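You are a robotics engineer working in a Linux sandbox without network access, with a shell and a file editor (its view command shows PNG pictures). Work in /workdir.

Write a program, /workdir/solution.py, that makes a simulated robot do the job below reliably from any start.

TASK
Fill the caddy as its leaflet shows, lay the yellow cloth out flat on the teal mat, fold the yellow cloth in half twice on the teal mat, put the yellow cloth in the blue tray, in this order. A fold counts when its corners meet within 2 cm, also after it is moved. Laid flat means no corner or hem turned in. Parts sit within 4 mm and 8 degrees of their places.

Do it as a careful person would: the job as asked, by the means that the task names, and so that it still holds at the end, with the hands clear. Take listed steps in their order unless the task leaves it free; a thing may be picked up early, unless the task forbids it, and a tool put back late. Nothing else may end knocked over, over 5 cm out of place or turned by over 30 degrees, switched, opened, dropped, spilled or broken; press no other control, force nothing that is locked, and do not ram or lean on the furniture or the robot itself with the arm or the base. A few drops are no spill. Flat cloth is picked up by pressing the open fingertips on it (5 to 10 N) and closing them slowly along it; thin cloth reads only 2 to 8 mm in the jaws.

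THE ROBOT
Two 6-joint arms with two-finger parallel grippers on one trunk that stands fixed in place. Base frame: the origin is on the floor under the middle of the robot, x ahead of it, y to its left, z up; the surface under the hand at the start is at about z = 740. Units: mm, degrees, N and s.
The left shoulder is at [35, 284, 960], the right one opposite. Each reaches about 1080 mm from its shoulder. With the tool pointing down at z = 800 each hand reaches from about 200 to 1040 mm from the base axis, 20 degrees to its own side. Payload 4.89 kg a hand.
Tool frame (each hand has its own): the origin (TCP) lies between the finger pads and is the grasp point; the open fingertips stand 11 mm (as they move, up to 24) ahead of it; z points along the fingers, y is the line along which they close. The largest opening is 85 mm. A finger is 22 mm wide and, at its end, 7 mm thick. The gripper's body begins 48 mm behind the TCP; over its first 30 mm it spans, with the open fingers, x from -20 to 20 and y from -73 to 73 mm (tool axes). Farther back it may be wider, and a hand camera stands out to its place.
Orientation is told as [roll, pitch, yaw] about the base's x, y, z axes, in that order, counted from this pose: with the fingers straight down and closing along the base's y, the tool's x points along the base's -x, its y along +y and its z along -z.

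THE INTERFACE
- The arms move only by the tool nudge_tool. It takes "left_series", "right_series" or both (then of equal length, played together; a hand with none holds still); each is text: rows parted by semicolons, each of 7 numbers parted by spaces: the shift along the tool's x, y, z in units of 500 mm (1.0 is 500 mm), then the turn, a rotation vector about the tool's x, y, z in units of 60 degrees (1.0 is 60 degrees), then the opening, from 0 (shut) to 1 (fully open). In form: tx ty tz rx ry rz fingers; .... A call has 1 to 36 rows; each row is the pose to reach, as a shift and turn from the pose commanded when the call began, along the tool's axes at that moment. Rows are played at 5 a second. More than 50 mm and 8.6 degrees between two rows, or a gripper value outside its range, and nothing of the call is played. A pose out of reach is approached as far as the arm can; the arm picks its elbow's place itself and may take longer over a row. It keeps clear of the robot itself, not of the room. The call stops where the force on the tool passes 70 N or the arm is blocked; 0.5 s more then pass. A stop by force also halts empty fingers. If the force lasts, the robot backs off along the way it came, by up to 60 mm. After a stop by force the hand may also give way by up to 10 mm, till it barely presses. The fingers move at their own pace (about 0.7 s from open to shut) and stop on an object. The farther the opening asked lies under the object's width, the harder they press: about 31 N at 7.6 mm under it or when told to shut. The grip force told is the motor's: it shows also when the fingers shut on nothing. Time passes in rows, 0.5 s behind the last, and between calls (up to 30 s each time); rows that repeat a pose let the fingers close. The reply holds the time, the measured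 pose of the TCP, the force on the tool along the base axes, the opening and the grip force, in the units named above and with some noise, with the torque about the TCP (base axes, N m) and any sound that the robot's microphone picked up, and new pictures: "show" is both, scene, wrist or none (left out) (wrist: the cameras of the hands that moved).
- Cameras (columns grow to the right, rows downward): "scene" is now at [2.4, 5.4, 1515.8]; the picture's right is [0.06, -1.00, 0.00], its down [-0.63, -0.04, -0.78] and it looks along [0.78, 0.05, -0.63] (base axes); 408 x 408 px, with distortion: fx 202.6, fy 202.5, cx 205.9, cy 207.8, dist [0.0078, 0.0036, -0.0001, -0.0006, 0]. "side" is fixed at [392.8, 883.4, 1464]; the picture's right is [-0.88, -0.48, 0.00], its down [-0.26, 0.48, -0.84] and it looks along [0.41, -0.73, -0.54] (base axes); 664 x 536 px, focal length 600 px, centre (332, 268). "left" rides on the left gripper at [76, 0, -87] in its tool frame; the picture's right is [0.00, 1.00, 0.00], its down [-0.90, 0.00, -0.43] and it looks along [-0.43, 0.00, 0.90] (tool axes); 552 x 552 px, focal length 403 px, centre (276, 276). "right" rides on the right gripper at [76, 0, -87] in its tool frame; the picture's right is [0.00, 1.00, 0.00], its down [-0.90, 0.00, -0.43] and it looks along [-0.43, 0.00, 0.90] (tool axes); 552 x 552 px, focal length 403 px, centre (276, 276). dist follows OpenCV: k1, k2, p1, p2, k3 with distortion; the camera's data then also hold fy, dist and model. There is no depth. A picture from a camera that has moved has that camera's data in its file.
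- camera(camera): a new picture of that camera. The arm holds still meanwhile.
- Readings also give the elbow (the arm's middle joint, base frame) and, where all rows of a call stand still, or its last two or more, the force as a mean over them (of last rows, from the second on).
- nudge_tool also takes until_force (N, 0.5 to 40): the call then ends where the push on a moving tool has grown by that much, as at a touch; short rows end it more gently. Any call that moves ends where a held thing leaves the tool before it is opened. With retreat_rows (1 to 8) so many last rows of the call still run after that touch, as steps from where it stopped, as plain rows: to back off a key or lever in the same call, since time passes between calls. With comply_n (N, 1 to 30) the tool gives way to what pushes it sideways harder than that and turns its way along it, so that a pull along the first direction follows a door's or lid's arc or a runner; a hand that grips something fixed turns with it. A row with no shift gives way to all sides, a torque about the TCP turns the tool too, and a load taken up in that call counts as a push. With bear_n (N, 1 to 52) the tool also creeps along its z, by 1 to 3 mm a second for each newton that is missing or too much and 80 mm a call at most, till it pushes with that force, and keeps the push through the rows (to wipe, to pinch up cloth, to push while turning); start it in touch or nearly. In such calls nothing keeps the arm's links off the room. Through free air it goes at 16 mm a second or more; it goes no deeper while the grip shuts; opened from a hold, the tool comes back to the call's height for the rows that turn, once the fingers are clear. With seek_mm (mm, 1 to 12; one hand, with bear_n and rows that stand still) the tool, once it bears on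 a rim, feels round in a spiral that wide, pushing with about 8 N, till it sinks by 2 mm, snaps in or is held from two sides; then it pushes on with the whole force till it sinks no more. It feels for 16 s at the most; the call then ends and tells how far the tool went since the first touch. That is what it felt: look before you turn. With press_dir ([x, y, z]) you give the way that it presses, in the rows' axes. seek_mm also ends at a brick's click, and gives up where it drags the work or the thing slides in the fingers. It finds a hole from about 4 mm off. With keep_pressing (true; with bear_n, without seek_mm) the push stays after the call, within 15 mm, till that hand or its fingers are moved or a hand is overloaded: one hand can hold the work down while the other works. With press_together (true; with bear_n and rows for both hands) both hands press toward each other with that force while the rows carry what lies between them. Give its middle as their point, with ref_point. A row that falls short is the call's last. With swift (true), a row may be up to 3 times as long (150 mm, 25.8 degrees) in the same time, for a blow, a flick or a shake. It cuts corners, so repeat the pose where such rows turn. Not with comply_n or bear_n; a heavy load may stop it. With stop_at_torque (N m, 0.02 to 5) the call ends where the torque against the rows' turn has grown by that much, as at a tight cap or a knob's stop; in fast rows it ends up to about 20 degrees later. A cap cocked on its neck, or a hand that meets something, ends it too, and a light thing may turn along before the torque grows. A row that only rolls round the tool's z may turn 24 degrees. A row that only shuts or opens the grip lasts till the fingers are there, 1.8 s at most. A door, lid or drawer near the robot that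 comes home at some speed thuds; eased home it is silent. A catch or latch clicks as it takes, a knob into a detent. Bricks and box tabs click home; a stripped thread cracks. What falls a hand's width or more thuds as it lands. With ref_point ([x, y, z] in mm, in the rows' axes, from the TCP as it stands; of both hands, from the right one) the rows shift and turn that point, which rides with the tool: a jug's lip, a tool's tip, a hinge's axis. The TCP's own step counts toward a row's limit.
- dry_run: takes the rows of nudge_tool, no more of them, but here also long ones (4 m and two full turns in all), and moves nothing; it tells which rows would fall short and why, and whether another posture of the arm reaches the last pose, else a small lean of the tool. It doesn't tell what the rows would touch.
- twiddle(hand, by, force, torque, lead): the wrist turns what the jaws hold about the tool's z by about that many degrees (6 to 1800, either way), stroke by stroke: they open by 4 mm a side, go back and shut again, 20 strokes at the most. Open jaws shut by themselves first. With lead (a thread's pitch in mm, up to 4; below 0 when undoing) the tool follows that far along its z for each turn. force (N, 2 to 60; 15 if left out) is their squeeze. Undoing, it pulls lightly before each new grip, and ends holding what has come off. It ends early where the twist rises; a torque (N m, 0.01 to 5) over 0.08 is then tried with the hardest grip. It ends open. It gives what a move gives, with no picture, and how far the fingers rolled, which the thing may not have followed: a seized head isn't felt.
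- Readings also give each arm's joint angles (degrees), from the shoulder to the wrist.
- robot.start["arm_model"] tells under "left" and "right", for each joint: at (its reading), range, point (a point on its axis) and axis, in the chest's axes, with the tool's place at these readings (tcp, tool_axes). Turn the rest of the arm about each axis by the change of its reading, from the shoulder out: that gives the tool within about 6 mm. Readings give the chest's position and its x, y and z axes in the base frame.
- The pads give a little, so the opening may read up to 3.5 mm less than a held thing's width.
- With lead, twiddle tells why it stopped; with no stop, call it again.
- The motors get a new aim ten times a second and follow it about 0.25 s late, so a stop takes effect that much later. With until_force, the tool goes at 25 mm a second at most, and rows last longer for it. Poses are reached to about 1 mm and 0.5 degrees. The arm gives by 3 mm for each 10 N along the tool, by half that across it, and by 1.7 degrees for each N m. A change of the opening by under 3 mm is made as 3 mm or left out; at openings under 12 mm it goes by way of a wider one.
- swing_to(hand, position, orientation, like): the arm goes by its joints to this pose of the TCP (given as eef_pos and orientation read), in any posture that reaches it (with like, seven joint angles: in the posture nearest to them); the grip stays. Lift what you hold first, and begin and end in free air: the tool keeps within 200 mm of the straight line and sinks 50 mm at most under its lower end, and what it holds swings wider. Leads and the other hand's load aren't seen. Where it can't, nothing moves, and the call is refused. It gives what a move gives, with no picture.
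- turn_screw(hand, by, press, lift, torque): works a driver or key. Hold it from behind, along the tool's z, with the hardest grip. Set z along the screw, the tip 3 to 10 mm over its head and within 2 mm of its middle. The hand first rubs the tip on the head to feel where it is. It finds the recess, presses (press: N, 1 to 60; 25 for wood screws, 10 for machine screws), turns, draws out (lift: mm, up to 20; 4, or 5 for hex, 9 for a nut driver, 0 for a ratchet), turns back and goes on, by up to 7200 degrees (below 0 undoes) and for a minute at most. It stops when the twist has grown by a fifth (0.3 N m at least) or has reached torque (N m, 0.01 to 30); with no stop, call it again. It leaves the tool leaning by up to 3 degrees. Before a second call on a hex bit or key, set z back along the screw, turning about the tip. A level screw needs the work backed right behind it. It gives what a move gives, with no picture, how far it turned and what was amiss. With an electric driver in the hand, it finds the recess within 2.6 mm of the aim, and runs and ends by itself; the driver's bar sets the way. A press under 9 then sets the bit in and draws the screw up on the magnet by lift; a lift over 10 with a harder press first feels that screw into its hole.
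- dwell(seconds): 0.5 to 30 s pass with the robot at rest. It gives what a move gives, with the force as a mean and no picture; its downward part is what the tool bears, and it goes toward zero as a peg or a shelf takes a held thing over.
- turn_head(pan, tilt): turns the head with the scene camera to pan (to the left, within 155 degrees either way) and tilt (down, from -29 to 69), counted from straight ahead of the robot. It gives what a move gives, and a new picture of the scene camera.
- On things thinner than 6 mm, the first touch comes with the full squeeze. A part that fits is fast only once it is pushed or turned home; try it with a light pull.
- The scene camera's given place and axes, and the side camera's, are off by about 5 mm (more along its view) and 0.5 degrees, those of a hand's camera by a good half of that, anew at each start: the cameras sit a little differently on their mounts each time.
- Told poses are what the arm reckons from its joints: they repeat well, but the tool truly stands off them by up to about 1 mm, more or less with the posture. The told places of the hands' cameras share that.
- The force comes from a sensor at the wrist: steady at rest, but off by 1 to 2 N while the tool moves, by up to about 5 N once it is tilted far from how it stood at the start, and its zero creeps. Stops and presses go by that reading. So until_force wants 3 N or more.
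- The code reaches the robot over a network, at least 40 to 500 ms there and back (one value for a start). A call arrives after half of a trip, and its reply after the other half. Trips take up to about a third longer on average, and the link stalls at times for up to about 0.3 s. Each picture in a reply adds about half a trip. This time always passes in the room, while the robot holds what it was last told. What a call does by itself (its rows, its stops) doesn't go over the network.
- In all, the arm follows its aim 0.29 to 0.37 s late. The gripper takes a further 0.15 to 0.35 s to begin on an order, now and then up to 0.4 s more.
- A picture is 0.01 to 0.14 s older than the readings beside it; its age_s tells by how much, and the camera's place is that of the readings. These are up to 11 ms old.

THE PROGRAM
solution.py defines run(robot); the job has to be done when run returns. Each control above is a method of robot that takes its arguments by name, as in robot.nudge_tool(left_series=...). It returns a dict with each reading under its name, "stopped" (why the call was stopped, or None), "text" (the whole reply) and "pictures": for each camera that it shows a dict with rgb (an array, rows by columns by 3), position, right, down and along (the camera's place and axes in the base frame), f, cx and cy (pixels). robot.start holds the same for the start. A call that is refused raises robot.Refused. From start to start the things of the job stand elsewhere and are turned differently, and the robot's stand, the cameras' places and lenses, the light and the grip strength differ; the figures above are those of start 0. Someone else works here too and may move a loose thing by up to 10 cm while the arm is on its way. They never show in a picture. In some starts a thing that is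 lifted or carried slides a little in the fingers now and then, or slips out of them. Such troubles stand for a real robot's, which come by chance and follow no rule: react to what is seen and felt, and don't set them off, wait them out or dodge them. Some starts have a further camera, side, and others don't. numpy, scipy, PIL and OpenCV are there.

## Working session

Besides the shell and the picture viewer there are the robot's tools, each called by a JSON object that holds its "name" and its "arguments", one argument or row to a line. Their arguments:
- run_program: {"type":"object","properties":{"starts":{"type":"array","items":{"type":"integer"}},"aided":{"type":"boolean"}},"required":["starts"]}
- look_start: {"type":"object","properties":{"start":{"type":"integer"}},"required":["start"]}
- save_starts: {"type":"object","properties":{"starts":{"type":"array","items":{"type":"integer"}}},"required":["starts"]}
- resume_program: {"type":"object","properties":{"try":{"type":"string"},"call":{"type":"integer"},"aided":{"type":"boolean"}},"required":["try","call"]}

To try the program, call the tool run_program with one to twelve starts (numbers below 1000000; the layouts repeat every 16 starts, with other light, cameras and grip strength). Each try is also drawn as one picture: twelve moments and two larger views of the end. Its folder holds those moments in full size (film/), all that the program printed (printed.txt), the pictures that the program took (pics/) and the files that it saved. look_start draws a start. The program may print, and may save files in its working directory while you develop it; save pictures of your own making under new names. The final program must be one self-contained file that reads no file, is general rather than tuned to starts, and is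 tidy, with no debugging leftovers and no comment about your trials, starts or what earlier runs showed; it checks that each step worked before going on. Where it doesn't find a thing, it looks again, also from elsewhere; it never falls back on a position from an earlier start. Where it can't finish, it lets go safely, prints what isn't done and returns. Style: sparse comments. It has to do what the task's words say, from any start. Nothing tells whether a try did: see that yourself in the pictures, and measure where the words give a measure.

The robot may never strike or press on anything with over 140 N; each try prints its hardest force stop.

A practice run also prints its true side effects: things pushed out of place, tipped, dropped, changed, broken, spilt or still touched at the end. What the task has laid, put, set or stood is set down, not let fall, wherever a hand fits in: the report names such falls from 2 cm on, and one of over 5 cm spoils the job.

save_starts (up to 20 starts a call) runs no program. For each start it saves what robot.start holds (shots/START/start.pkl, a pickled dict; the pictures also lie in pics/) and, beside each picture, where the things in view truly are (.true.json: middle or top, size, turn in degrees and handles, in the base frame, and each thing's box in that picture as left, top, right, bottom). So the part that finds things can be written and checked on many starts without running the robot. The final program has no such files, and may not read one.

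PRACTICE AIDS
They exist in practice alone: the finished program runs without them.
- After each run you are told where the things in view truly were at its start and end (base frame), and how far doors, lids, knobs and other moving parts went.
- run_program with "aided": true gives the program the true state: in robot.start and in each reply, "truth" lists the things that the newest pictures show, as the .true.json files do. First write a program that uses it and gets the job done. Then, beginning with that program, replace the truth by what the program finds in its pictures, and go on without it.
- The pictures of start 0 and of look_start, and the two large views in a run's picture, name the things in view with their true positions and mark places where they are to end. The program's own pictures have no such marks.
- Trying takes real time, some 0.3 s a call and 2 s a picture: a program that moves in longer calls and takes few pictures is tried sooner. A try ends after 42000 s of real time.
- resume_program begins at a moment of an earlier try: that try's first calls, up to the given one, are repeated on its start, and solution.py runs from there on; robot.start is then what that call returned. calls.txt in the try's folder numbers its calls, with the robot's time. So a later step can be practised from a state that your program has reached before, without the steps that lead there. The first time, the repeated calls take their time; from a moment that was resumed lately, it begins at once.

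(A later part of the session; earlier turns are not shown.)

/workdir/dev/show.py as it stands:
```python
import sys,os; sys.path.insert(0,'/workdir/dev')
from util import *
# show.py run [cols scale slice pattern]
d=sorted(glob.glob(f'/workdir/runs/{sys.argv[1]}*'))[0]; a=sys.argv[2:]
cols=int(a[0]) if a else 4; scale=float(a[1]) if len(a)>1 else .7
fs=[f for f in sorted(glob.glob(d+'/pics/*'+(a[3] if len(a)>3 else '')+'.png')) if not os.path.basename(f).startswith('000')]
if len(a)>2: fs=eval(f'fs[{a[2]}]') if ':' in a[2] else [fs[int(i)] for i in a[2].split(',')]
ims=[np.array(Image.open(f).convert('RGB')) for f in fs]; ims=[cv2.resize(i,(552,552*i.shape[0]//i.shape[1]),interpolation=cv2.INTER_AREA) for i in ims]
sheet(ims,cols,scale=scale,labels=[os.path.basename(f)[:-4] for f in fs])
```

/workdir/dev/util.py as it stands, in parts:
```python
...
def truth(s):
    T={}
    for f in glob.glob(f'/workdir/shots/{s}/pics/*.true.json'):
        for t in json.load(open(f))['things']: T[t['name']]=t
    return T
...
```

{"name": "run_program", "arguments": {
  "starts": [2,5,6,7,8,9,10,11,12,13,14,15],
  "aided": true
}}

```text
start 2: the program ran to its end; ended at 283 s after 141 calls; force stops 0; side effects: none; picture: runs/018_start2/film.png
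truly, at the start (base frame, mm): pouring caddy middle [872.0, 392.0, 762.0], turned -68.0 degrees; three-well mould middle [881.0, 78.0, 750.0], turned -19.0 degrees; pink silicone cup middle [729.0, 196.0, 773.0], turned -57.0 degrees; pink mica pot middle [854.0, -30.0, 762.0], turned -94.0 degrees; pink stirring rod middle [669.0, 284.0, 800.0], turned -21.0 degrees; white silicone cup middle [700.0, -109.0, 773.0], turned -5.0 degrees; white mica pot middle [870.0, 175.0, 762.0], turned -87.0 degrees; white stirring rod middle [689.0, 337.0, 800.0], turned -21.0 degrees; yellow cloth middle [958.0, -337.0, 766.0], its own corners [[901.0, -353.0, 746.0], [967.0, -440.0, 749.0], [917.0, -349.0, 783.0], [956.0, -204.0, 741.0]], 22% lying open; teal mat top [820.0, 0.0, 742.0], turned -90.0 degrees; pour tray top [730.0, -335.0, 744.0], turned -90.0 degrees; rod block middle [679.0, 311.0, 757.0], turned -111.0 degrees; blue tray middle [730.0, -335.0, 751.0], turned -90.0 degrees
truly, at the end (base frame, mm): pouring caddy middle [872.0, 392.0, 762.0], turned -68.0 degrees; three-well mould middle [828.0, 375.0, 760.0], turned -68.0 degrees; pink silicone cup middle [881.0, 479.0, 783.0], turned -67.0 degrees; pink mica pot middle [796.0, 455.0, 772.0], turned -112.0 degrees; pink stirring rod middle [909.0, 433.0, 807.0], turned -134.0 degrees; white silicone cup middle [940.0, 335.0, 783.0], turned -11.0 degrees; white mica pot middle [860.0, 294.0, 772.0], turned -116.0 degrees; white stirring rod middle [927.0, 388.0, 807.0], turned -169.0 degrees; yellow cloth middle [958.0, -337.0, 766.0], its own corners [[901.0, -353.0, 746.0], [967.0, -440.0, 749.0], [917.0, -349.0, 783.0], [956.0, -204.0, 741.0]], 22% lying open; teal mat top [820.0, 0.0, 742.0], turned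 -90.0 degrees; pour tray top [730.0, -335.0, 744.0], turned -90.0 degrees; rod block middle [679.0, 311.0, 757.0], turned -111.0 degrees; blue tray middle [730.0, -335.0, 751.0], turned -90.0 degrees

start 5: the program ran to its end; ended at 257 s after 121 calls; force stops 0; side effects: none; picture: runs/018_start5/film.png
truly, at the start (base frame, mm): pouring caddy middle [894.0, 521.0, 762.0], turned 104.0 degrees; three-well mould middle [755.0, 160.0, 750.0], turned -10.0 degrees; pink silicone cup middle [707.0, 57.0, 773.0], turned -32.0 degrees; pink mica pot middle [969.0, 168.0, 762.0], turned 134.0 degrees; pink stirring rod middle [652.0, 350.0, 800.0], turned -8.0 degrees; white silicone cup middle [799.0, -57.0, 773.0], turned -155.0 degrees; white mica pot middle [705.0, 236.0, 762.0], turned 54.0 degrees; white stirring rod middle [660.0, 406.0, 800.0], turned -8.0 degrees; yellow cloth middle [975.0, -199.0, 758.0], its own corners [[913.0, -185.0, 741.0], [937.0, -309.0, 741.0], [969.0, -299.0, 741.0], [1067.0, -85.0, 741.0]], 31% lying open; teal mat top [820.0, 100.0, 742.0], turned -90.0 degrees; pour tray top [730.0, -235.0, 744.0], turned -90.0 degrees; rod block middle [656.0, 378.0, 757.0], turned -98.0 degrees; blue tray middle [730.0, -235.0, 751.0], turned -90.0 degrees
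truly, at the end (base frame, mm): pouring caddy middle [894.0, 521.0, 762.0], turned 104.0 degrees; three-well mould middle [941.0, 533.0, 760.0], turned 104.0 degrees; pink silicone cup middle [872.0, 436.0, 783.0], turned -38.0 degrees; pink mica pot middle [960.0, 450.0, 772.0], turned 107.0 degrees; pink stirring rod middle [852.0, 486.0, 807.0], turned -4.0 degrees; white silicone cup middle [834.0, 587.0, 783.0], turned -80.0 degrees; white mica pot middle [919.0, 616.0, 772.0], turned 128.0 degrees; white stirring rod middle [840.0, 532.0, 807.0], turned 5.0 degrees; yellow cloth middle [975.0, -199.0, 758.0], its own corners [[913.0, -185.0, 741.0], [937.0, -309.0, 741.0], [969.0, -299.0, 741.0], [1067.0, -85.0, 741.0]], 31% lying open; teal mat top [820.0, 100.0, 742.0], turned -90.0 degrees; pour tray top [730.0, -235.0, 744.0], turned -90.0 degrees; rod block middle [656.0, 378.0, 757.0], turned -98.0 degrees; blue tray middle [730.0, -235.0, 751.0], turned -90.0 degrees

start 6: the program ran to its end; ended at 265 s after 117 calls; force stops 0; side effects: none; picture: runs/018_start6/film.png
truly, at the start (base frame, mm): pouring caddy middle [906.0, 602.0, 762.0], turned -97.0 degrees; three-well mould middle [874.0, 244.0, 750.0], turned -80.0 degrees; pink silicone cup middle [783.0, 276.0, 773.0], turned 179.0 degrees; pink mica pot middle [906.0, 110.0, 762.0], turned -49.0 degrees; pink stirring rod middle [685.0, 500.0, 800.0], turned -28.0 degrees; white silicone cup middle [688.0, 347.0, 773.0], turned -108.0 degrees; white mica pot middle [723.0, 63.0, 762.0], turned -12.0 degrees; white stirring rod middle [712.0, 550.0, 800.0], turned -28.0 degrees; yellow cloth middle [959.0, -151.0, 762.0], its own corners [[894.0, -136.0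, 741.0], [931.0, -242.0, 756.0], [1002.0, -158.0, 767.0], [1000.0, -22.0, 741.0]], 25% lying open; teal mat top [820.0, 200.0, 742.0], turned -90.0 degrees; pour tray top [730.0, -135.0, 744.0], turned -90.0 degrees; rod block middle [698.0, 525.0, 757.0], turned -118.0 degrees; blue tray middle [730.0, -135.0, 751.0], turned -90.0 degrees
truly, at the end (base frame, mm): pouring caddy middle [906.0, 602.0, 762.0], turned -97.0 degrees; three-well mould middle [860.0, 607.0, 760.0], turned -97.0 degrees; pink silicone cup middle [957.0, 674.0, 783.0], turned -137.0 degrees; pink mica pot middle [870.0, 693.0, 772.0], turned 15.0 degrees; pink stirring rod middle [959.0, 620.0, 807.0], turned 105.0 degrees; white silicone cup middle [938.0, 519.0, 783.0], turned -84.0 degrees; white mica pot middle [849.0, 522.0, 772.0], turned 62.0 degrees; white stirring rod middle [953.0, 573.0, 807.0], turned 95.0 degrees; yellow cloth middle [959.0, -151.0, 762.0], its own corners [[894.0, -136.0, 741.0], [931.0, -242.0, 756.0], [1002.0, -158.0, 767.0], [1000.0, -22.0, 741.0]], 25% lying open; teal mat top [820.0, 200.0, 742.0], turned -90.0 degrees; pour tray top [730.0, -135.0, 744.0], turned -90.0 degrees; rod block middle [698.0, 525.0, 757.0], turned -118.0 degrees; blue tray middle [730.0, -135.0, 751.0], turned -90.0 degrees

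start 7: the program ran to its end; ended at 276 s after 145 calls; force stops 0; side effects: none; picture: runs/018_start7/film.png
truly, at the start (base frame, mm): pouring caddy middle [879.0, 517.0, 762.0], turned 165.0 degrees; three-well mould middle [808.0, -54.0, 750.0], turned -15.0 degrees; pink silicone cup middle [690.0, 229.0, 773.0], turned 69.0 degrees; pink mica pot middle [920.0, 185.0, 762.0], turned 30.0 degrees; pink stirring rod middle [651.0, 403.0, 800.0], turned -15.0 degrees; white silicone cup middle [761.0, 112.0, 773.0], turned -66.0 degrees; white mica pot middle [865.0, 99.0, 762.0], turned 176.0 degrees; white stirring rod middle [665.0, 457.0, 800.0], turned -15.0 degrees; yellow cloth middle [971.0, -245.0, 762.0], its own corners [[905.0, -247.0, 753.0], [953.0, -346.0, 748.0], [910.0, -248.0, 756.0], [1039.0, -139.0, 741.0]], 21% lying open; teal mat top [820.0, 100.0, 742.0], turned -90.0 degrees; pour tray top [730.0, -235.0, 744.0], turned -90.0 degrees; blue tray middle [730.0, -235.0, 751.0], turned -90.0 degrees; rod block middle [658.0, 430.0, 757.0], turned -105.0 degrees
truly, at the end (base frame, mm): pouring caddy middle [879.0, 517.0, 762.0], turned 165.0 degrees; three-well mould middle [891.0, 562.0, 760.0], turned 165.0 degrees; pink silicone cup middle [944.0, 457.0, 783.0], turned 93.0 degrees; pink mica pot middle [974.0, 540.0, 772.0], turned 56.0 degrees; pink stirring rod middle [889.0, 462.0, 807.0], turned 1.0 degrees; white silicone cup middle [792.0, 496.0, 783.0], turned -39.0 degrees; white mica pot middle [807.0, 585.0, 772.0], turned -159.0 degrees; white stirring rod middle [843.0, 474.0, 807.0], turned 0.0 degrees; yellow cloth middle [971.0, -245.0, 762.0], its own corners [[905.0, -247.0, 753.0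], [953.0, -346.0, 748.0], [910.0, -248.0, 756.0], [1039.0, -139.0, 741.0]], 21% lying open; teal mat top [820.0, 100.0, 742.0], turned -90.0 degrees; pour tray top [730.0, -235.0, 744.0], turned -90.0 degrees; rod block middle [658.0, 430.0, 757.0], turned -105.0 degrees; blue tray middle [730.0, -235.0, 751.0], turned -90.0 degrees

start 8: the program ran to its end; ended at 262 s after 135 calls; force stops 0; side effects: none; picture: runs/018_start8/film.png
truly, at the start (base frame, mm): pouring caddy middle [869.0, 429.0, 762.0], turned 25.0 degrees; three-well mould middle [798.0, 189.0, 750.0], turned 57.0 degrees; pink silicone cup middle [678.0, 8.0, 773.0], turned -138.0 degrees; pink mica pot middle [901.0, 15.0, 762.0], turned -165.0 degrees; pink stirring rod middle [659.0, 371.0, 800.0], turned -9.0 degrees; white silicone cup middle [646.0, 181.0, 773.0], turned 12.0 degrees; white mica pot middle [792.0, 15.0, 762.0], turned 128.0 degrees; white stirring rod middle [667.0, 426.0, 800.0], turned -9.0 degrees; yellow cloth middle [955.0, -251.0, 757.0], its own corners [[892.0, -263.0, 741.0], [957.0, -366.0, 741.0], [973.0, -349.0, 762.0], [1005.0, -122.0, 742.0]], 31% lying open; teal mat top [820.0, 50.0, 742.0], turned -90.0 degrees; pour tray top [730.0, -285.0, 744.0], turned -90.0 degrees; rod block middle [663.0, 398.0, 757.0], turned -99.0 degrees; blue tray middle [730.0, -285.0, 751.0], turned -90.0 degrees
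truly, at the end (base frame, mm): pouring caddy middle [869.0, 429.0, 762.0], turned 25.0 degrees; three-well mould middle [890.0, 387.0, 760.0], turned 25.0 degrees; pink silicone cup middle [780.0, 434.0, 783.0], turned -103.0 degrees; pink mica pot middle [811.0, 350.0, 772.0], turned -139.0 degrees; pink stirring rod middle [826.0, 465.0, 807.0], turned -45.0 degrees; white silicone cup middle [922.0, 500.0, 783.0], turned 39.0 degrees; white mica pot middle [967.0, 423.0, 772.0], turned 159.0 degrees; white stirring rod middle [870.0, 485.0, 807.0], turned -44.0 degrees; yellow cloth middle [955.0, -251.0, 757.0], its own corners [[892.0, -263.0, 741.0], [957.0, -366.0, 741.0], [973.0, -349.0, 762.0], [1005.0, -122.0, 742.0]], 31% lying open; teal mat top [820.0, 50.0, 742.0], turned -90.0 degrees; pour tray top [730.0, -285.0, 744.0], turned -90.0 degrees; rod block middle [663.0, 398.0, 757.0], turned -99.0 degrees; blue tray middle [730.0, -285.0, 751.0], turned -90.0 degrees

start 9: the program ran to its end; ended at 264 s after 117 calls; force stops 0; side effects: none; picture: runs/018_start9/film.png
truly, at the start (base frame, mm): pouring caddy middle [871.0, 410.0, 762.0], turned 151.0 degrees; three-well mould middle [885.0, -43.0, 750.0], turned -154.0 degrees; pink silicone cup middle [823.0, 49.0, 773.0], turned -89.0 degrees; pink mica pot middle [836.0, 208.0, 762.0], turned -71.0 degrees; pink stirring rod middle [677.0, 318.0, 800.0], turned 17.0 degrees; white silicone cup middle [763.0, -40.0, 773.0], turned -80.0 degrees; white mica pot middle [896.0, 91.0, 762.0], turned 126.0 degrees; white stirring rod middle [661.0, 372.0, 800.0], turned 17.0 degrees; yellow cloth middle [960.0, -227.0, 759.0], its own corners [[908.0, -252.0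, 744.0], [992.0, -316.0, 742.0], [963.0, -274.0, 775.0], [976.0, -96.0, 741.0]], 27% lying open; teal mat top [820.0, 100.0, 742.0], turned -90.0 degrees; pour tray top [730.0, -235.0, 744.0], turned -90.0 degrees; rod block middle [669.0, 345.0, 757.0], turned -73.0 degrees; blue tray middle [730.0, -235.0, 751.0], turned -90.0 degrees
truly, at the end (base frame, mm): pouring caddy middle [871.0, 410.0, 762.0], turned 151.0 degrees; three-well mould middle [894.0, 451.0, 760.0], turned 151.0 degrees; pink silicone cup middle [919.0, 337.0, 783.0], turned -67.0 degrees; pink mica pot middle [968.0, 410.0, 772.0], turned -60.0 degrees; pink stirring rod middle [868.0, 355.0, 807.0], turned 28.0 degrees; white silicone cup middle [782.0, 412.0, 783.0], turned -48.0 degrees; white mica pot middle [818.0, 493.0, 772.0], turned 137.0 degrees; white stirring rod middle [825.0, 378.0, 807.0], turned 38.0 degrees; yellow cloth middle [960.0, -227.0, 759.0], its own corners [[908.0, -252.0, 744.0], [992.0, -316.0, 742.0], [963.0, -274.0, 775.0], [976.0, -96.0, 741.0]], 27% lying open; teal mat top [820.0, 100.0, 742.0], turned -90.0 degrees; pour tray top [730.0, -235.0, 744.0], turned -90.0 degrees; rod block middle [669.0, 346.0, 757.0], turned -73.0 degrees; blue tray middle [730.0, -235.0, 751.0], turned -90.0 degrees

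start 10: the program ran to its end; ended at 306 s after 124 calls; force stops 0; side effects: none; picture: runs/018_start10/film.png
truly, at the start (base frame, mm): pouring caddy middle [911.0, 379.0, 762.0], turned -98.0 degrees; three-well mould middle [624.0, -85.0, 750.0], turned -128.0 degrees; pink silicone cup middle [897.0, -70.0, 773.0], turned -158.0 degrees; pink mica pot middle [830.0, 149.0, 762.0], turned 12.0 degrees; pink stirring rod middle [684.0, 283.0, 800.0], turned 15.0 degrees; white silicone cup middle [740.0, -137.0, 773.0], turned -103.0 degrees; white mica pot middle [758.0, -47.0, 762.0], turned -63.0 degrees; white stirring rod middle [669.0, 338.0, 800.0], turned 15.0 degrees; yellow cloth middle [938.0, -380.0, 765.0], its own corners [[866.0, -401.0, 742.0], [942.0, -492.0, 746.0], [889.0, -453.0, 769.0], [926.0, -274.0, 741.0]], 21% lying open; teal mat top [820.0, 0.0, 742.0], turned -90.0 degrees; pour tray top [730.0, -335.0, 744.0], turned -90.0 degrees; rod block middle [676.0, 311.0, 757.0], turned -75.0 degrees; blue tray middle [730.0, -335.0, 751.0], turned -90.0 degrees
truly, at the end (base frame, mm): pouring caddy middle [911.0, 379.0, 762.0], turned -98.0 degrees; three-well mould middle [866.0, 386.0, 760.0], turned -97.0 degrees; pink silicone cup middle [962.0, 451.0, 783.0], turned -86.0 degrees; pink mica pot middle [876.0, 470.0, 772.0], turned 75.0 degrees; pink stirring rod middle [964.0, 397.0, 807.0], turned 157.0 degrees; white silicone cup middle [942.0, 296.0, 783.0], turned -40.0 degrees; white mica pot middle [854.0, 300.0, 772.0], turned 43.0 degrees; white stirring rod middle [958.0, 349.0, 807.0], turned 138.0 degrees; yellow cloth middle [938.0, -380.0, 765.0], its own corners [[866.0, -401.0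, 742.0], [942.0, -492.0, 746.0], [889.0, -453.0, 769.0], [926.0, -274.0, 741.0]], 21% lying open; teal mat top [820.0, 0.0, 742.0], turned -90.0 degrees; pour tray top [730.0, -335.0, 744.0], turned -90.0 degrees; rod block middle [676.0, 311.0, 757.0], turned -75.0 degrees; blue tray middle [730.0, -335.0, 751.0], turned -90.0 degrees

start 11: the program ran to its end; ended at 312 s after 157 calls; force stops 0; side effects: none; picture: runs/018_start11/film.png
truly, at the start (base frame, mm): pouring caddy middle [874.0, 144.0, 762.0], turned 143.0 degrees; three-well mould middle [943.0, -182.0, 750.0], turned -42.0 degrees; pink silicone cup middle [784.0, -338.0, 773.0], turned 67.0 degrees; pink mica pot middle [784.0, -256.0, 762.0], turned 27.0 degrees; pink stirring rod middle [630.0, 22.0, 800.0], turned -5.0 degrees; white silicone cup middle [872.0, -64.0, 773.0], turned 111.0 degrees; white mica pot middle [771.0, -146.0, 762.0], turned 103.0 degrees; white stirring rod middle [635.0, 78.0, 800.0], turned -5.0 degrees; yellow cloth middle [1008.0, -530.0, 767.0], its own corners [[928.0, -543.0, 749.0], [989.0, -647.0, 748.0], [1004.0, -607.0, 780.0], [997.0, -400.0, 741.0]], 21% lying open; teal mat top [820.0, -200.0, 742.0], turned -90.0 degrees; pour tray top [730.0, -535.0, 744.0], turned -90.0 degrees; rod block middle [633.0, 50.0, 757.0], turned -95.0 degrees; blue tray middle [730.0, -535.0, 751.0], turned -90.0 degrees
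truly, at the end (base frame, mm): pouring caddy middle [874.0, 144.0, 762.0], turned 143.0 degrees; three-well mould middle [903.0, 181.0, 760.0], turned 144.0 degrees; pink silicone cup middle [911.0, 64.0, 783.0], turned 101.0 degrees; pink mica pot middle [971.0, 130.0, 772.0], turned 60.0 degrees; pink stirring rod middle [863.0, 89.0, 807.0], turned 18.0 degrees; white silicone cup middle [786.0, 157.0, 783.0], turned 124.0 degrees; white mica pot middle [833.0, 233.0, 772.0], turned 129.0 degrees; white stirring rod middle [825.0, 118.0, 807.0], turned 28.0 degrees; yellow cloth middle [1008.0, -530.0, 767.0], its own corners [[928.0, -543.0, 749.0], [989.0, -647.0, 748.0], [1004.0, -607.0, 780.0], [997.0, -400.0, 741.0]], 21% lying open; teal mat top [820.0, -200.0, 742.0], turned -90.0 degrees; pour tray top [730.0, -535.0, 744.0], turned -90.0 degrees; blue tray middle [730.0, -535.0, 751.0], turned -90.0 degrees; rod block middle [633.0, 50.0, 757.0], turned -95.0 degrees

start 12: the program ran to its end; ended at 252 s after 117 calls; force stops 0; side effects: none; picture: runs/018_start12/film.png
truly, at the start (base frame, mm): pouring caddy middle [889.0, 602.0, 762.0], turned 113.0 degrees; three-well mould middle [864.0, 256.0, 750.0], turned 130.0 degrees; pink silicone cup middle [755.0, 335.0, 773.0], turned -108.0 degrees; pink mica pot middle [757.0, 64.0, 762.0], turned 136.0 degrees; pink stirring rod middle [675.0, 451.0, 800.0], turned -3.0 degrees; white silicone cup middle [638.0, 193.0, 773.0], turned 22.0 degrees; white mica pot middle [764.0, 219.0, 762.0], turned 32.0 degrees; white stirring rod middle [678.0, 507.0, 800.0], turned -3.0 degrees; yellow cloth middle [1006.0, -96.0, 763.0], its own corners [[933.0, -108.0,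 741.0], [1002.0, -208.0, 748.0], [972.0, -177.0, 767.0], [1030.0, 46.0, 745.0]], 23% lying open; teal mat top [820.0, 200.0, 742.0], turned -90.0 degrees; pour tray top [730.0, -135.0, 744.0], turned -90.0 degrees; blue tray middle [730.0, -135.0, 751.0], turned -90.0 degrees; rod block middle [676.0, 479.0, 757.0], turned -93.0 degrees
truly, at the end (base frame, mm): pouring caddy middle [889.0, 602.0, 762.0], turned 113.0 degrees; three-well mould middle [932.0, 621.0, 760.0], turned 113.0 degrees; pink silicone cup middle [881.0, 515.0, 783.0], turned -124.0 degrees; pink mica pot middle [965.0, 541.0, 772.0], turned 129.0 degrees; pink stirring rod middle [853.0, 560.0, 807.0], turned -9.0 degrees; white silicone cup middle [819.0, 657.0, 783.0], turned 95.0 degrees; white mica pot middle [898.0, 700.0, 772.0], turned 126.0 degrees; white stirring rod middle [833.0, 605.0, 807.0], turned -19.0 degrees; yellow cloth middle [1006.0, -96.0, 763.0], its own corners [[933.0, -108.0, 741.0], [1002.0, -208.0, 748.0], [972.0, -177.0, 767.0], [1030.0, 46.0, 745.0]], 23% lying open; teal mat top [820.0, 200.0, 742.0], turned -90.0 degrees; pour tray top [730.0, -135.0, 744.0], turned -90.0 degrees; rod block middle [676.0, 479.0, 757.0], turned -93.0 degrees; blue tray middle [730.0, -135.0, 751.0], turned -90.0 degrees

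start 13: the program ran to its end; ended at 241 s after 119 calls; force stops 0; side effects: none; picture: runs/018_start13/film.png
truly, at the start (base frame, mm): pouring caddy middle [886.0, 447.0, 762.0], turned -160.0 degrees; three-well mould middle [793.0, -15.0, 750.0], turned 20.0 degrees; pink silicone cup middle [831.0, 171.0, 773.0], turned 139.0 degrees; pink mica pot middle [658.0, 106.0, 762.0], turned -159.0 degrees; pink stirring rod middle [658.0, 333.0, 800.0], turned 21.0 degrees; white silicone cup middle [937.0, 131.0, 773.0], turned -99.0 degrees; white mica pot middle [703.0, 209.0, 762.0], turned -118.0 degrees; white stirring rod middle [637.0, 385.0, 800.0], turned 21.0 degrees; yellow cloth middle [985.0, -227.0, 764.0], its own corners [[918.0, -233.0, 741.0], [997.0, -319.0, 745.0], [968.0, -317.0, 741.0], [972.0, -110.0, 741.0]], 20% lying open; teal mat top [820.0, 100.0, 742.0], turned -90.0 degrees; pour tray top [730.0, -235.0, 744.0], turned -90.0 degrees; rod block middle [648.0, 359.0, 757.0], turned -69.0 degrees; blue tray middle [730.0, -235.0, 751.0], turned -90.0 degrees
truly, at the end (base frame, mm): pouring caddy middle [886.0, 447.0, 762.0], turned -160.0 degrees; three-well mould middle [871.0, 491.0, 760.0], turned -161.0 degrees; pink silicone cup middle [974.0, 434.0, 783.0], turned 159.0 degrees; pink mica pot middle [951.0, 521.0, 772.0], turned -115.0 degrees; pink stirring rod middle [927.0, 408.0, 807.0], turned 85.0 degrees; white silicone cup middle [827.0, 382.0, 783.0], turned -79.0 degrees; white mica pot middle [789.0, 462.0, 772.0], turned -99.0 degrees; white stirring rod middle [880.0, 392.0, 807.0], turned 90.0 degrees; yellow cloth middle [985.0, -227.0, 764.0], its own corners [[918.0, -233.0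, 741.0], [997.0, -319.0, 745.0], [968.0, -317.0, 741.0], [972.0, -110.0, 741.0]], 20% lying open; teal mat top [820.0, 100.0, 742.0], turned -90.0 degrees; pour tray top [730.0, -235.0, 744.0], turned -90.0 degrees; rod block middle [648.0, 359.0, 757.0], turned -69.0 degrees; blue tray middle [730.0, -235.0, 751.0], turned -90.0 degrees

start 14: the program ran to its end; ended at 234 s after 119 calls; force stops 0; side effects: none; picture: runs/018_start14/film.png
truly, at the start (base frame, mm): pouring caddy middle [852.0, 527.0, 762.0], turned -167.0 degrees; three-well mould middle [892.0, 170.0, 750.0], turned 21.0 degrees; pink silicone cup middle [903.0, 333.0, 773.0], turned 5.0 degrees; pink mica pot middle [736.0, 61.0, 762.0], turned -141.0 degrees; pink stirring rod middle [666.0, 520.0, 800.0], turned -9.0 degrees; white silicone cup middle [732.0, 235.0, 773.0], turned -31.0 degrees; white mica pot middle [846.0, 250.0, 762.0], turned 179.0 degrees; white stirring rod middle [674.0, 576.0, 800.0], turned -9.0 degrees; yellow cloth middle [996.0, -112.0, 762.0], its own corners [[936.0, -151.0, 743.0], [1026.0, -217.0, 753.0], [964.0, -186.0, 774.0], [970.0, 19.0, 748.0]], 21% lying open; teal mat top [820.0, 200.0, 742.0], turned -90.0 degrees; pour tray top [730.0, -135.0, 744.0], turned -90.0 degrees; rod block middle [670.0, 548.0, 757.0], turned -99.0 degrees; blue tray middle [730.0, -135.0, 751.0], turned -90.0 degrees
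truly, at the end (base frame, mm): pouring caddy middle [852.0, 527.0, 762.0], turned -167.0 degrees; three-well mould middle [842.0, 573.0, 760.0], turned -167.0 degrees; pink silicone cup middle [938.0, 503.0, 783.0], turned 17.0 degrees; pink mica pot middle [926.0, 591.0, 772.0], turned -98.0 degrees; pink stirring rod middle [886.0, 483.0, 807.0], turned 24.0 degrees; white silicone cup middle [786.0, 469.0, 783.0], turned -18.0 degrees; white mica pot middle [758.0, 555.0, 772.0], turned -129.0 degrees; white stirring rod middle [840.0, 473.0, 807.0], turned 34.0 degrees; yellow cloth middle [996.0, -112.0, 762.0], its own corners [[936.0, -151.0, 743.0], [1026.0, -217.0, 753.0], [964.0, -186.0, 774.0], [970.0, 19.0, 748.0]], 21% lying open; teal mat top [820.0, 200.0, 742.0], turned -90.0 degrees; pour tray top [730.0, -135.0, 744.0], turned -90.0 degrees; rod block middle [670.0, 548.0, 757.0], turned -99.0 degrees; blue tray middle [730.0, -135.0, 751.0], turned -90.0 degrees

start 15: the program ran to its end; ended at 240 s after 117 calls; force stops 0; side effects: none; picture: runs/018_start15/film.png
truly, at the start (base frame, mm): pouring caddy middle [871.0, 593.0, 762.0], turned -161.0 degrees; three-well mould middle [952.0, 239.0, 750.0], turned -116.0 degrees; pink silicone cup middle [835.0, 294.0, 773.0], turned -148.0 degrees; pink mica pot middle [855.0, 54.0, 762.0], turned 171.0 degrees; pink stirring rod middle [637.0, 447.0, 800.0], turned 10.0 degrees; white silicone cup middle [746.0, 198.0, 773.0], turned -65.0 degrees; white mica pot middle [663.0, 286.0, 762.0], turned 60.0 degrees; white stirring rod middle [627.0, 502.0, 800.0], turned 10.0 degrees; yellow cloth middle [981.0, -69.0, 762.0], its own corners [[916.0, -93.0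, 746.0], [994.0, -179.0, 744.0], [926.0, -133.0, 783.0], [1003.0, 41.0, 743.0]], 21% lying open; teal mat top [820.0, 200.0, 742.0], turned -90.0 degrees; pour tray top [730.0, -135.0, 744.0], turned -90.0 degrees; rod block middle [632.0, 475.0, 757.0], turned -80.0 degrees; blue tray middle [730.0, -135.0, 751.0], turned -90.0 degrees
truly, at the end (base frame, mm): pouring caddy middle [871.0, 593.0, 762.0], turned -161.0 degrees; three-well mould middle [855.0, 637.0, 760.0], turned -161.0 degrees; pink silicone cup middle [958.0, 580.0, 783.0], turned -129.0 degrees; pink mica pot middle [936.0, 666.0, 772.0], turned -140.0 degrees; pink stirring rod middle [910.0, 554.0, 807.0], turned 49.0 degrees; white silicone cup middle [811.0, 528.0, 783.0], turned -36.0 degrees; white mica pot middle [774.0, 609.0, 772.0], turned 89.0 degrees; white stirring rod middle [864.0, 537.0, 807.0], turned 69.0 degrees; yellow cloth middle [981.0, -69.0, 762.0], its own corners [[916.0, -93.0, 746.0], [994.0, -179.0, 744.0], [926.0, -133.0, 783.0], [1003.0, 41.0, 743.0]], 21% lying open; teal mat top [820.0, 200.0, 742.0], turned -90.0 degrees; pour tray top [730.0, -135.0, 744.0], turned -90.0 degrees; rod block middle [632.0, 475.0, 757.0], turned -80.0 degrees; blue tray middle [730.0, -135.0, 751.0], turned -90.0 degrees
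```

```bash
cd /workdir; ls -l --time-style=full-iso runs/018_*/log.txt | awk '{print $7,$9}' | cut -c1-8,19-; cat > dev/odd.py <<'E'
import sys,glob,re
for d in sorted(glob.glob(f'/workdir/runs/{sys.argv[1]}_*')):
    print('==',d[-8:]); L=open(d+'/log.txt').read().split('\n'); part=''
    for l in L:
        w=l.split(']',1)[-1].split()
        if not w: continue
        nums=[float(x) for x in re.findall(r'-?\d+\.\d*',l.split(']',1)[-1])]
        if w[0]=='bring': part=' '.join(w[1:6]); odd=w[4]=='False' or w[3]=='right'
        else: odd=(w[0]=='seen' and max(map(abs,nums[:2]))>5) or (w[0]=='hold' and (nums[0]<.6 or any(nums[5:7]) or abs(nums[3])>0)) or (w[0]=='down' and abs(nums[2])>2) or w[0] in('stopped','LOST','CADDY','DONE') or 'left the tool' in l or 'Error' in l or 'Trouble' in l
        if odd: print('  ',part,'|',l[:110])
E
python3 dev/odd.py 018
```

```text
16:24:30 runs/018_start10/log.txt
16:25:10 runs/018_start11/log.txt
16:23:39 runs/018_start12/log.txt
16:23:34 runs/018_start13/log.txt
16:23:54 runs/018_start14/log.txt
16:24:04 runs/018_start15/log.txt
16:24:41 runs/018_start2/log.txt
16:24:19 runs/018_start5/log.txt
16:24:25 runs/018_start6/log.txt
16:24:17 runs/018_start7/log.txt
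16:24:36 runs/018_start8/log.txt
16:23:48 runs/018_start9/log.txt
== _start10
   purple mould left True 0 | [33 88s 94r] hold 0.81 [ 0.87 -0.14  1.48 -0.09  0.68 -1.28]
   white pot left True 0 | [46 120s 129r] hold 1.0 [ 0.25  0.2  -9.69  0.    0.79  0.81]
   white cup left True 0 | [68 170s 180r] stopped stopped in row 10 (left hand): the force on the tool changed by as much as was asked; t
   white cup left True 0 | [71 174s 185r] seen [ -5.1 -50.5   0.    0. ]
   pink rod left True -9 | [124 306s 327r] DONE
== _start11
   purple mould right False 9 | [25 59s 65r] bring purple mould right False 9 317 0 [ 944.7 -181.9  742.3  317.5]
   purple mould right False 9 | [36 83s 94r] down True [-0.4 -0.2  2.5] [ 0.3  0.7 -0.3]
   white pot left True 0 | [62 138s 163r] hold 1.0 [ -0.82   0.28 -10.22   0.    -0.42   0.06]
   pink cup right True 25 | [93 196s 225r] bring pink cup right True 25 0 383 [ 784.3 -338.6  742.3    0. ]
   pink cup right True 25 | [96 203s 232r] seen [ 48.9 -44.4   0.    0. ]
   pink cup right True 25 | [96 203s 232r] bring pink cup right True 25 350 383 [ 833.2 -383.1  742.3    0. ]
   pink cup right True 25 | [104 218s 250r] hold 1.0 [ 1.76  2.1  -1.37  0.    1.88 -0.21]
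   pink rod left True 0 | [131 273s 314r] hold 0.55 [-6.68 -3.16 -0.07  0.   -2.07  3.98]
   pink rod left True 0 | [133 277s 319r] down True [ 3.   0.6 48.5] [ 0.2 -0.9  0.1]
   pink rod left True 0 | [135 278s 322r] hold 0.85 [-14.57  -5.2   -0.     0.    -3.74   8.43]
   pink rod left True 0 | [137 283s 327r] down True [ 0.7  0.4 17.3] [ 0.8 -0.4 -0.1]
   pink rod left True 0 | [139 285s 331r] hold 1.0 [-8.15 -0.27 -0.    0.   -0.38  4.61]
   pink rod left True 0 | [141 288s 335r] down True [ 0.2 -0.4 43.9] [ 0.3 -0.9  1.8]
   pink rod left True 0 | [143 289s 338r] hold 1.0 [ 5.87  0.55  0.    0.    0.5  -3.3 ]
   pink rod left True 0 | [145 294s 343r] down True [-0.2 -0.1 19. ] [ 0.2 -0.4  1.7]
   pink rod left True 0 | [147 295s 347r] hold 1.0 [-9.09 -0.2  -0.    0.   -0.39  5.15]
   pink rod left True 0 | [149 298s 351r] down True [ 0.6 -0.5 43.8] [0.6 0.1 1.3]
   pink rod left True 0 | [151 300s 354r] hold 1.0 [ 5.27  0.57  0.    0.    0.49 -2.96]
   pink rod left True 0 | [153 304s 359r] down True [ 0.4 -0.3 19.9] [ 1.1 -0.8  1.3]
   pink rod left True 0 | [157 312s 367r] DONE
== _start12
   white cup left True 0 | [72 166s 182r] hold 0.98 [-0.53 -0.67  0.62  0.   -0.49 -0.21]
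   pink rod left True 0 | [117 252s 279r] DONE
== _start13
   pink pot left True 0 | [61 130s 146r] hold 1.0 [-0.79 -0.59 -8.34  0.   -0.46 -0.51]
   pink rod left True 0 | [119 240s 271r] DONE
== _start14
   pink rod left True 0 | [119 234s 257r] DONE
== _start15
   white cup left True 0 | [72 153s 164r] hold 1.0 [-0.2   0.46  1.69  0.   -0.03  0.18]
   pink rod left True 0 | [117 240s 266r] DONE
== 8_start2
   white cup left True 0 | [74 156s 165r] lifted 47.9 0.2 stopped in row 4 (left hand): the held thing left the tool; the commanded pose 
   white cup left True 0 | [74 156s 165r] LOST [ 700.41 -108.12  764.84  -30.     -0.14   -0.04]
   pink cup left True 0 | [99 199s 216r] hold 1.0 [ 0.68 -3.46 -0.51  0.   -3.23  0.59]
   pink rod left True 0 | [123 249s 271r] lifted 0.0 0.0 stopped in row 6 (left hand): the held thing left the tool; the commanded pose 
   pink rod left True 0 | [123 249s 271r] LOST [669.   284.8  785.94   0.    -0.    -0.  ]
   pink rod left True 0 | [141 282s 309r] DONE
== 8_start5
   white cup left True 0 | [72 161s 170r] hold 0.96 [-0.23  0.54  1.    0.    0.02  0.38]
   white rod left True 0 | [100 217s 230r] down True [ 0.7  0.4 30. ] [0.2 0.2 0.1]
   white rod left True 0 | [104 224s 240r] down True [0.  0.1 2.2] [ 0.  -0.6  0.4]
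   pink rod left True 0 | [121 257s 277r] DONE
== 8_start6
   white cup left True 0 | [69 159s 165r] gripped 49.2 8.7 stopped in row 4 (left hand): the held thing left the tool; the commanded pose
   pink rod left True -9 | [117 265s 284r] DONE
== 8_start7
   purple mould left True 0 | [31 71s 73r] LOST [807.79 -52.57 763.91 -14.87   0.     0.  ]
   pink rod left True 0 | [125 247s 276r] down True [ 0.1 -0.2 30.3] [ 0.2 -0.1 -0.7]
   pink rod left True 0 | [129 252s 282r] down True [ 0.4 -0.2 31.6] [ 0.5 -0.1 -0.2]
   pink rod left True 0 | [133 257s 289r] down True [ 1.1  0.3 33.1] [ 0.3 -0.6  0.1]
   pink rod left True 0 | [137 262s 296r] down True [ 0.5  0.1 31. ] [ 0.2 -0.3  0.2]
   pink rod left True 0 | [141 269s 306r] down True [-0.2  0.3  2.1] [ 0.2 -0.2  0.5]
   pink rod left True 0 | [145 276s 315r] DONE
== 8_start8
   purple mould left True 0 | [31 70s 64r] LOST [797.9  188.99 763.67  57.08  -0.    -0.  ]
   white pot left True 0 | [56 114s 122r] hold 1.0 [ 0.41  0.2  -9.53  0.    0.89  0.04]
   white rod left True 0 | [110 218s 239r] down True [ 0.4 -0.1 30.6] [ 0.6 -0.3 -0.5]
   white rod left True 0 | [114 223s 246r] down True [ 0.3  0.7 31.6] [ 0.9 -0.3 -0.3]
   white rod left True 0 | [118 230s 258r] down True [0.2 0.4 2.7] [0.2 0.4 0.5]
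   pink rod left True 0 | [135 262s 295r] DONE
== 8_start9
   white cup left True 0 | [72 170s 184r] hold 0.88 [-0.21  1.41  1.35  0.    0.79  0.32]
   pink cup left True 0 | [85 197s 213r] hold 0.86 [ 0.17  1.27  2.29  0.    0.59 -0.06]
   pink rod left True 0 | [117 264s 288r] DONE
```

```bash
cd /workdir; python3 - <<'E'
import json
for run,name,rng in (('018_start11','pink stirring rod',(120,158)),('018_start10','white silicone cup',(60,75)),('018_start2','pink stirring rod',(115,130)),('018_start7','pink stirring rod',(118,146))):
  print(run)
  for l in open(f'runs/{run}/truth.jsonl'):
    r=json.loads(l)
    if rng[0]<=r['n']<=rng[1]:
        t=[t for t in r.get('truth',[]) if t['name']==name]
        if t: print('   ',r['n'],t[0]['centre'],t[0]['tilt'])
        elif r['n']<rng[0]+12: print(r['n'],r.get('left_eef_pos'),r.get('left_orientation'),r.get('left_finger_gap'),r.get('left_gripper_force'),r['say'] and r['say'][0][:90])
E
python3 dev/show.py 018_start11 4 0.6 -9:
```

```text
018_start11
120 [825.2, 117.9, 855.0] [0.2, 0.0, 23.0] 8.7 25.1 stopped in row 16 (left hand): the force on the tool changed by as much as was asked; the 
121 [825.2, 117.9, 855.0] [0.2, 0.0, 23.0] 20.7 0.1 []
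122 [825.0, 117.9, 914.7] [0.2, 0.0, 23.0] 20.7 0.1 []
    123 [630.0, 22.0, 800.0] 0
124 [630.2, 22.9, 907.0] [0.2, -0.1, -20.0] 85.2 0.0 []
    125 [630.0, 22.0, 800.0] 0
126 [630.2, 22.3, 892.3] [-0.3, -0.1, -20.0] 28.5 0.1 []
127 [630.4, 22.4, 847.8] [0.2, 0.1, -20.0] 28.5 0.1 []
128 [630.4, 22.4, 847.8] [0.2, 0.1, -20.0] 8.7 27.7 []
129 [630.2, 22.4, 887.3] [0.2, 0.1, -20.0] 8.7 27.5 []
130 [875.6, 90.2, 908.1] [0.2, 0.0, 3.0] 8.7 29.3 []
    131 [871.0, 88.0, 837.0] 18
    135 [875.0, 88.0, 861.0] 17
    139 [879.0, 90.0, 848.0] 9
    143 [884.0, 91.0, 860.0] 5
    147 [880.0, 91.0, 848.0] 10
    151 [884.0, 91.0, 860.0] 6
    156 [863.0, 89.0, 807.0] 0
018_start10
60 [876.9, 470.6, 805.7] [-0.1, -0.2, 52.6] 42.0 20.8 []
61 [877.0, 471.3, 791.3] [-0.1, -0.2, 52.6] 42.0 21.5 stopped in row 8 (left hand): the force on the tool changed by as much as was asked; the c
62 [877.0, 471.3, 791.2] [-0.1, -0.2, 52.6] 53.2 0.1 []
63 [877.2, 471.5, 850.9] [-0.1, -0.2, 52.6] 53.2 0.1 []
    64 [740.0, -137.0, 773.0] 0
65 [740.1, -137.6, 862.7] [0.0, -0.1, -30.2] 85.0 0.1 []
    66 [740.0, -137.0, 773.0] 0
67 [740.4, -136.8, 846.9] [-0.2, 0.3, -29.7] 74.5 0.0 []
68 [741.0, -137.8, 815.5] [-0.4, -0.2, -30.3] 74.5 0.1 stopped in row 10 (left hand): the force on the tool changed by as much as was asked; the 
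69 [740.9, -136.9, 860.9] [0.5, 0.1, -29.8] 74.5 0.0 []
70 [740.7, -136.8, 861.9] [0.0, -0.1, -29.8] 85.0 0.1 []
    71 [735.0, -188.0, 773.0] 0
    73 [735.0, -188.0, 773.0] 0
018_start2
115 [927.0, 387.0, 854.6] [0.0, -0.1, -127.8] 20.7 0.0 []
116 [927.4, 386.7, 914.4] [0.0, -0.1, -127.8] 20.7 0.1 []
    117 [669.0, 284.0, 800.0] 0
118 [669.0, 285.5, 908.6] [0.0, 0.1, -0.2] 85.1 0.1 []
    119 [669.0, 284.0, 800.0] 0
120 [668.9, 285.3, 892.7] [0.0, 0.1, 0.3] 28.0 0.0 []
121 [668.6, 284.7, 847.7] [0.0, -0.2, -0.1] 28.0 0.0 []
122 [668.6, 284.7, 847.6] [0.0, -0.2, -0.1] 8.7 23.5 []
123 [668.7, 284.8, 887.6] [0.0, -0.2, -0.1] 0.0 0.0 stopped in row 6 (left hand): the held thing left the tool; the commanded pose is now the 
    124 [669.0, 285.0, 800.0] 0
    125 [669.0, 285.0, 800.0] 0
126 [641.3, 309.3, 989.9] [-0.1, -0.2, 2.3] 85.1 0.0 []
    127 [669.0, 285.0, 800.0] 0
    129 [669.0, 285.0, 800.0] 0
018_start7
118 [651.2, 403.6, 892.3] [-0.3, 0.2, 10.0] 27.5 0.1 []
119 [651.4, 403.6, 848.1] [0.1, -0.3, 10.0] 27.5 0.1 []
120 [651.4, 403.6, 848.1] [0.1, -0.4, 10.0] 8.8 30.3 []
121 [651.9, 403.6, 888.1] [0.1, -0.4, 10.0] 8.8 30.6 []
122 [900.7, 468.7, 907.8] [0.1, -0.1, 25.3] 8.8 30.9 []
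    123 [900.0, 468.0, 860.0] 0
124 [889.8, 463.3, 892.9] [0.1, -0.1, 25.3] 8.8 30.6 []
125 [889.9, 463.0, 885.4] [0.3, -0.6, 25.3] 8.8 30.2 stopped in row 5 (left hand): the force on the tool changed by as much as was asked; the c
126 [900.3, 468.5, 907.4] [-0.2, -0.4, 25.3] 8.8 30.7 []
    127 [900.0, 468.0, 859.0] 0
128 [890.3, 463.2, 891.2] [0.3, -0.6, 25.3] 8.8 30.4 []
129 [890.7, 463.2, 885.0] [0.3, -0.6, 25.3] 8.8 30.3 stopped in row 4 (left hand): the force on the tool changed by as much as was asked; the c
    131 [899.0, 468.0, 859.0] 1
    135 [900.0, 468.0, 859.0] 1
    139 [901.0, 468.0, 859.0] 1
    144 [889.0, 462.0, 807.0] 1
```

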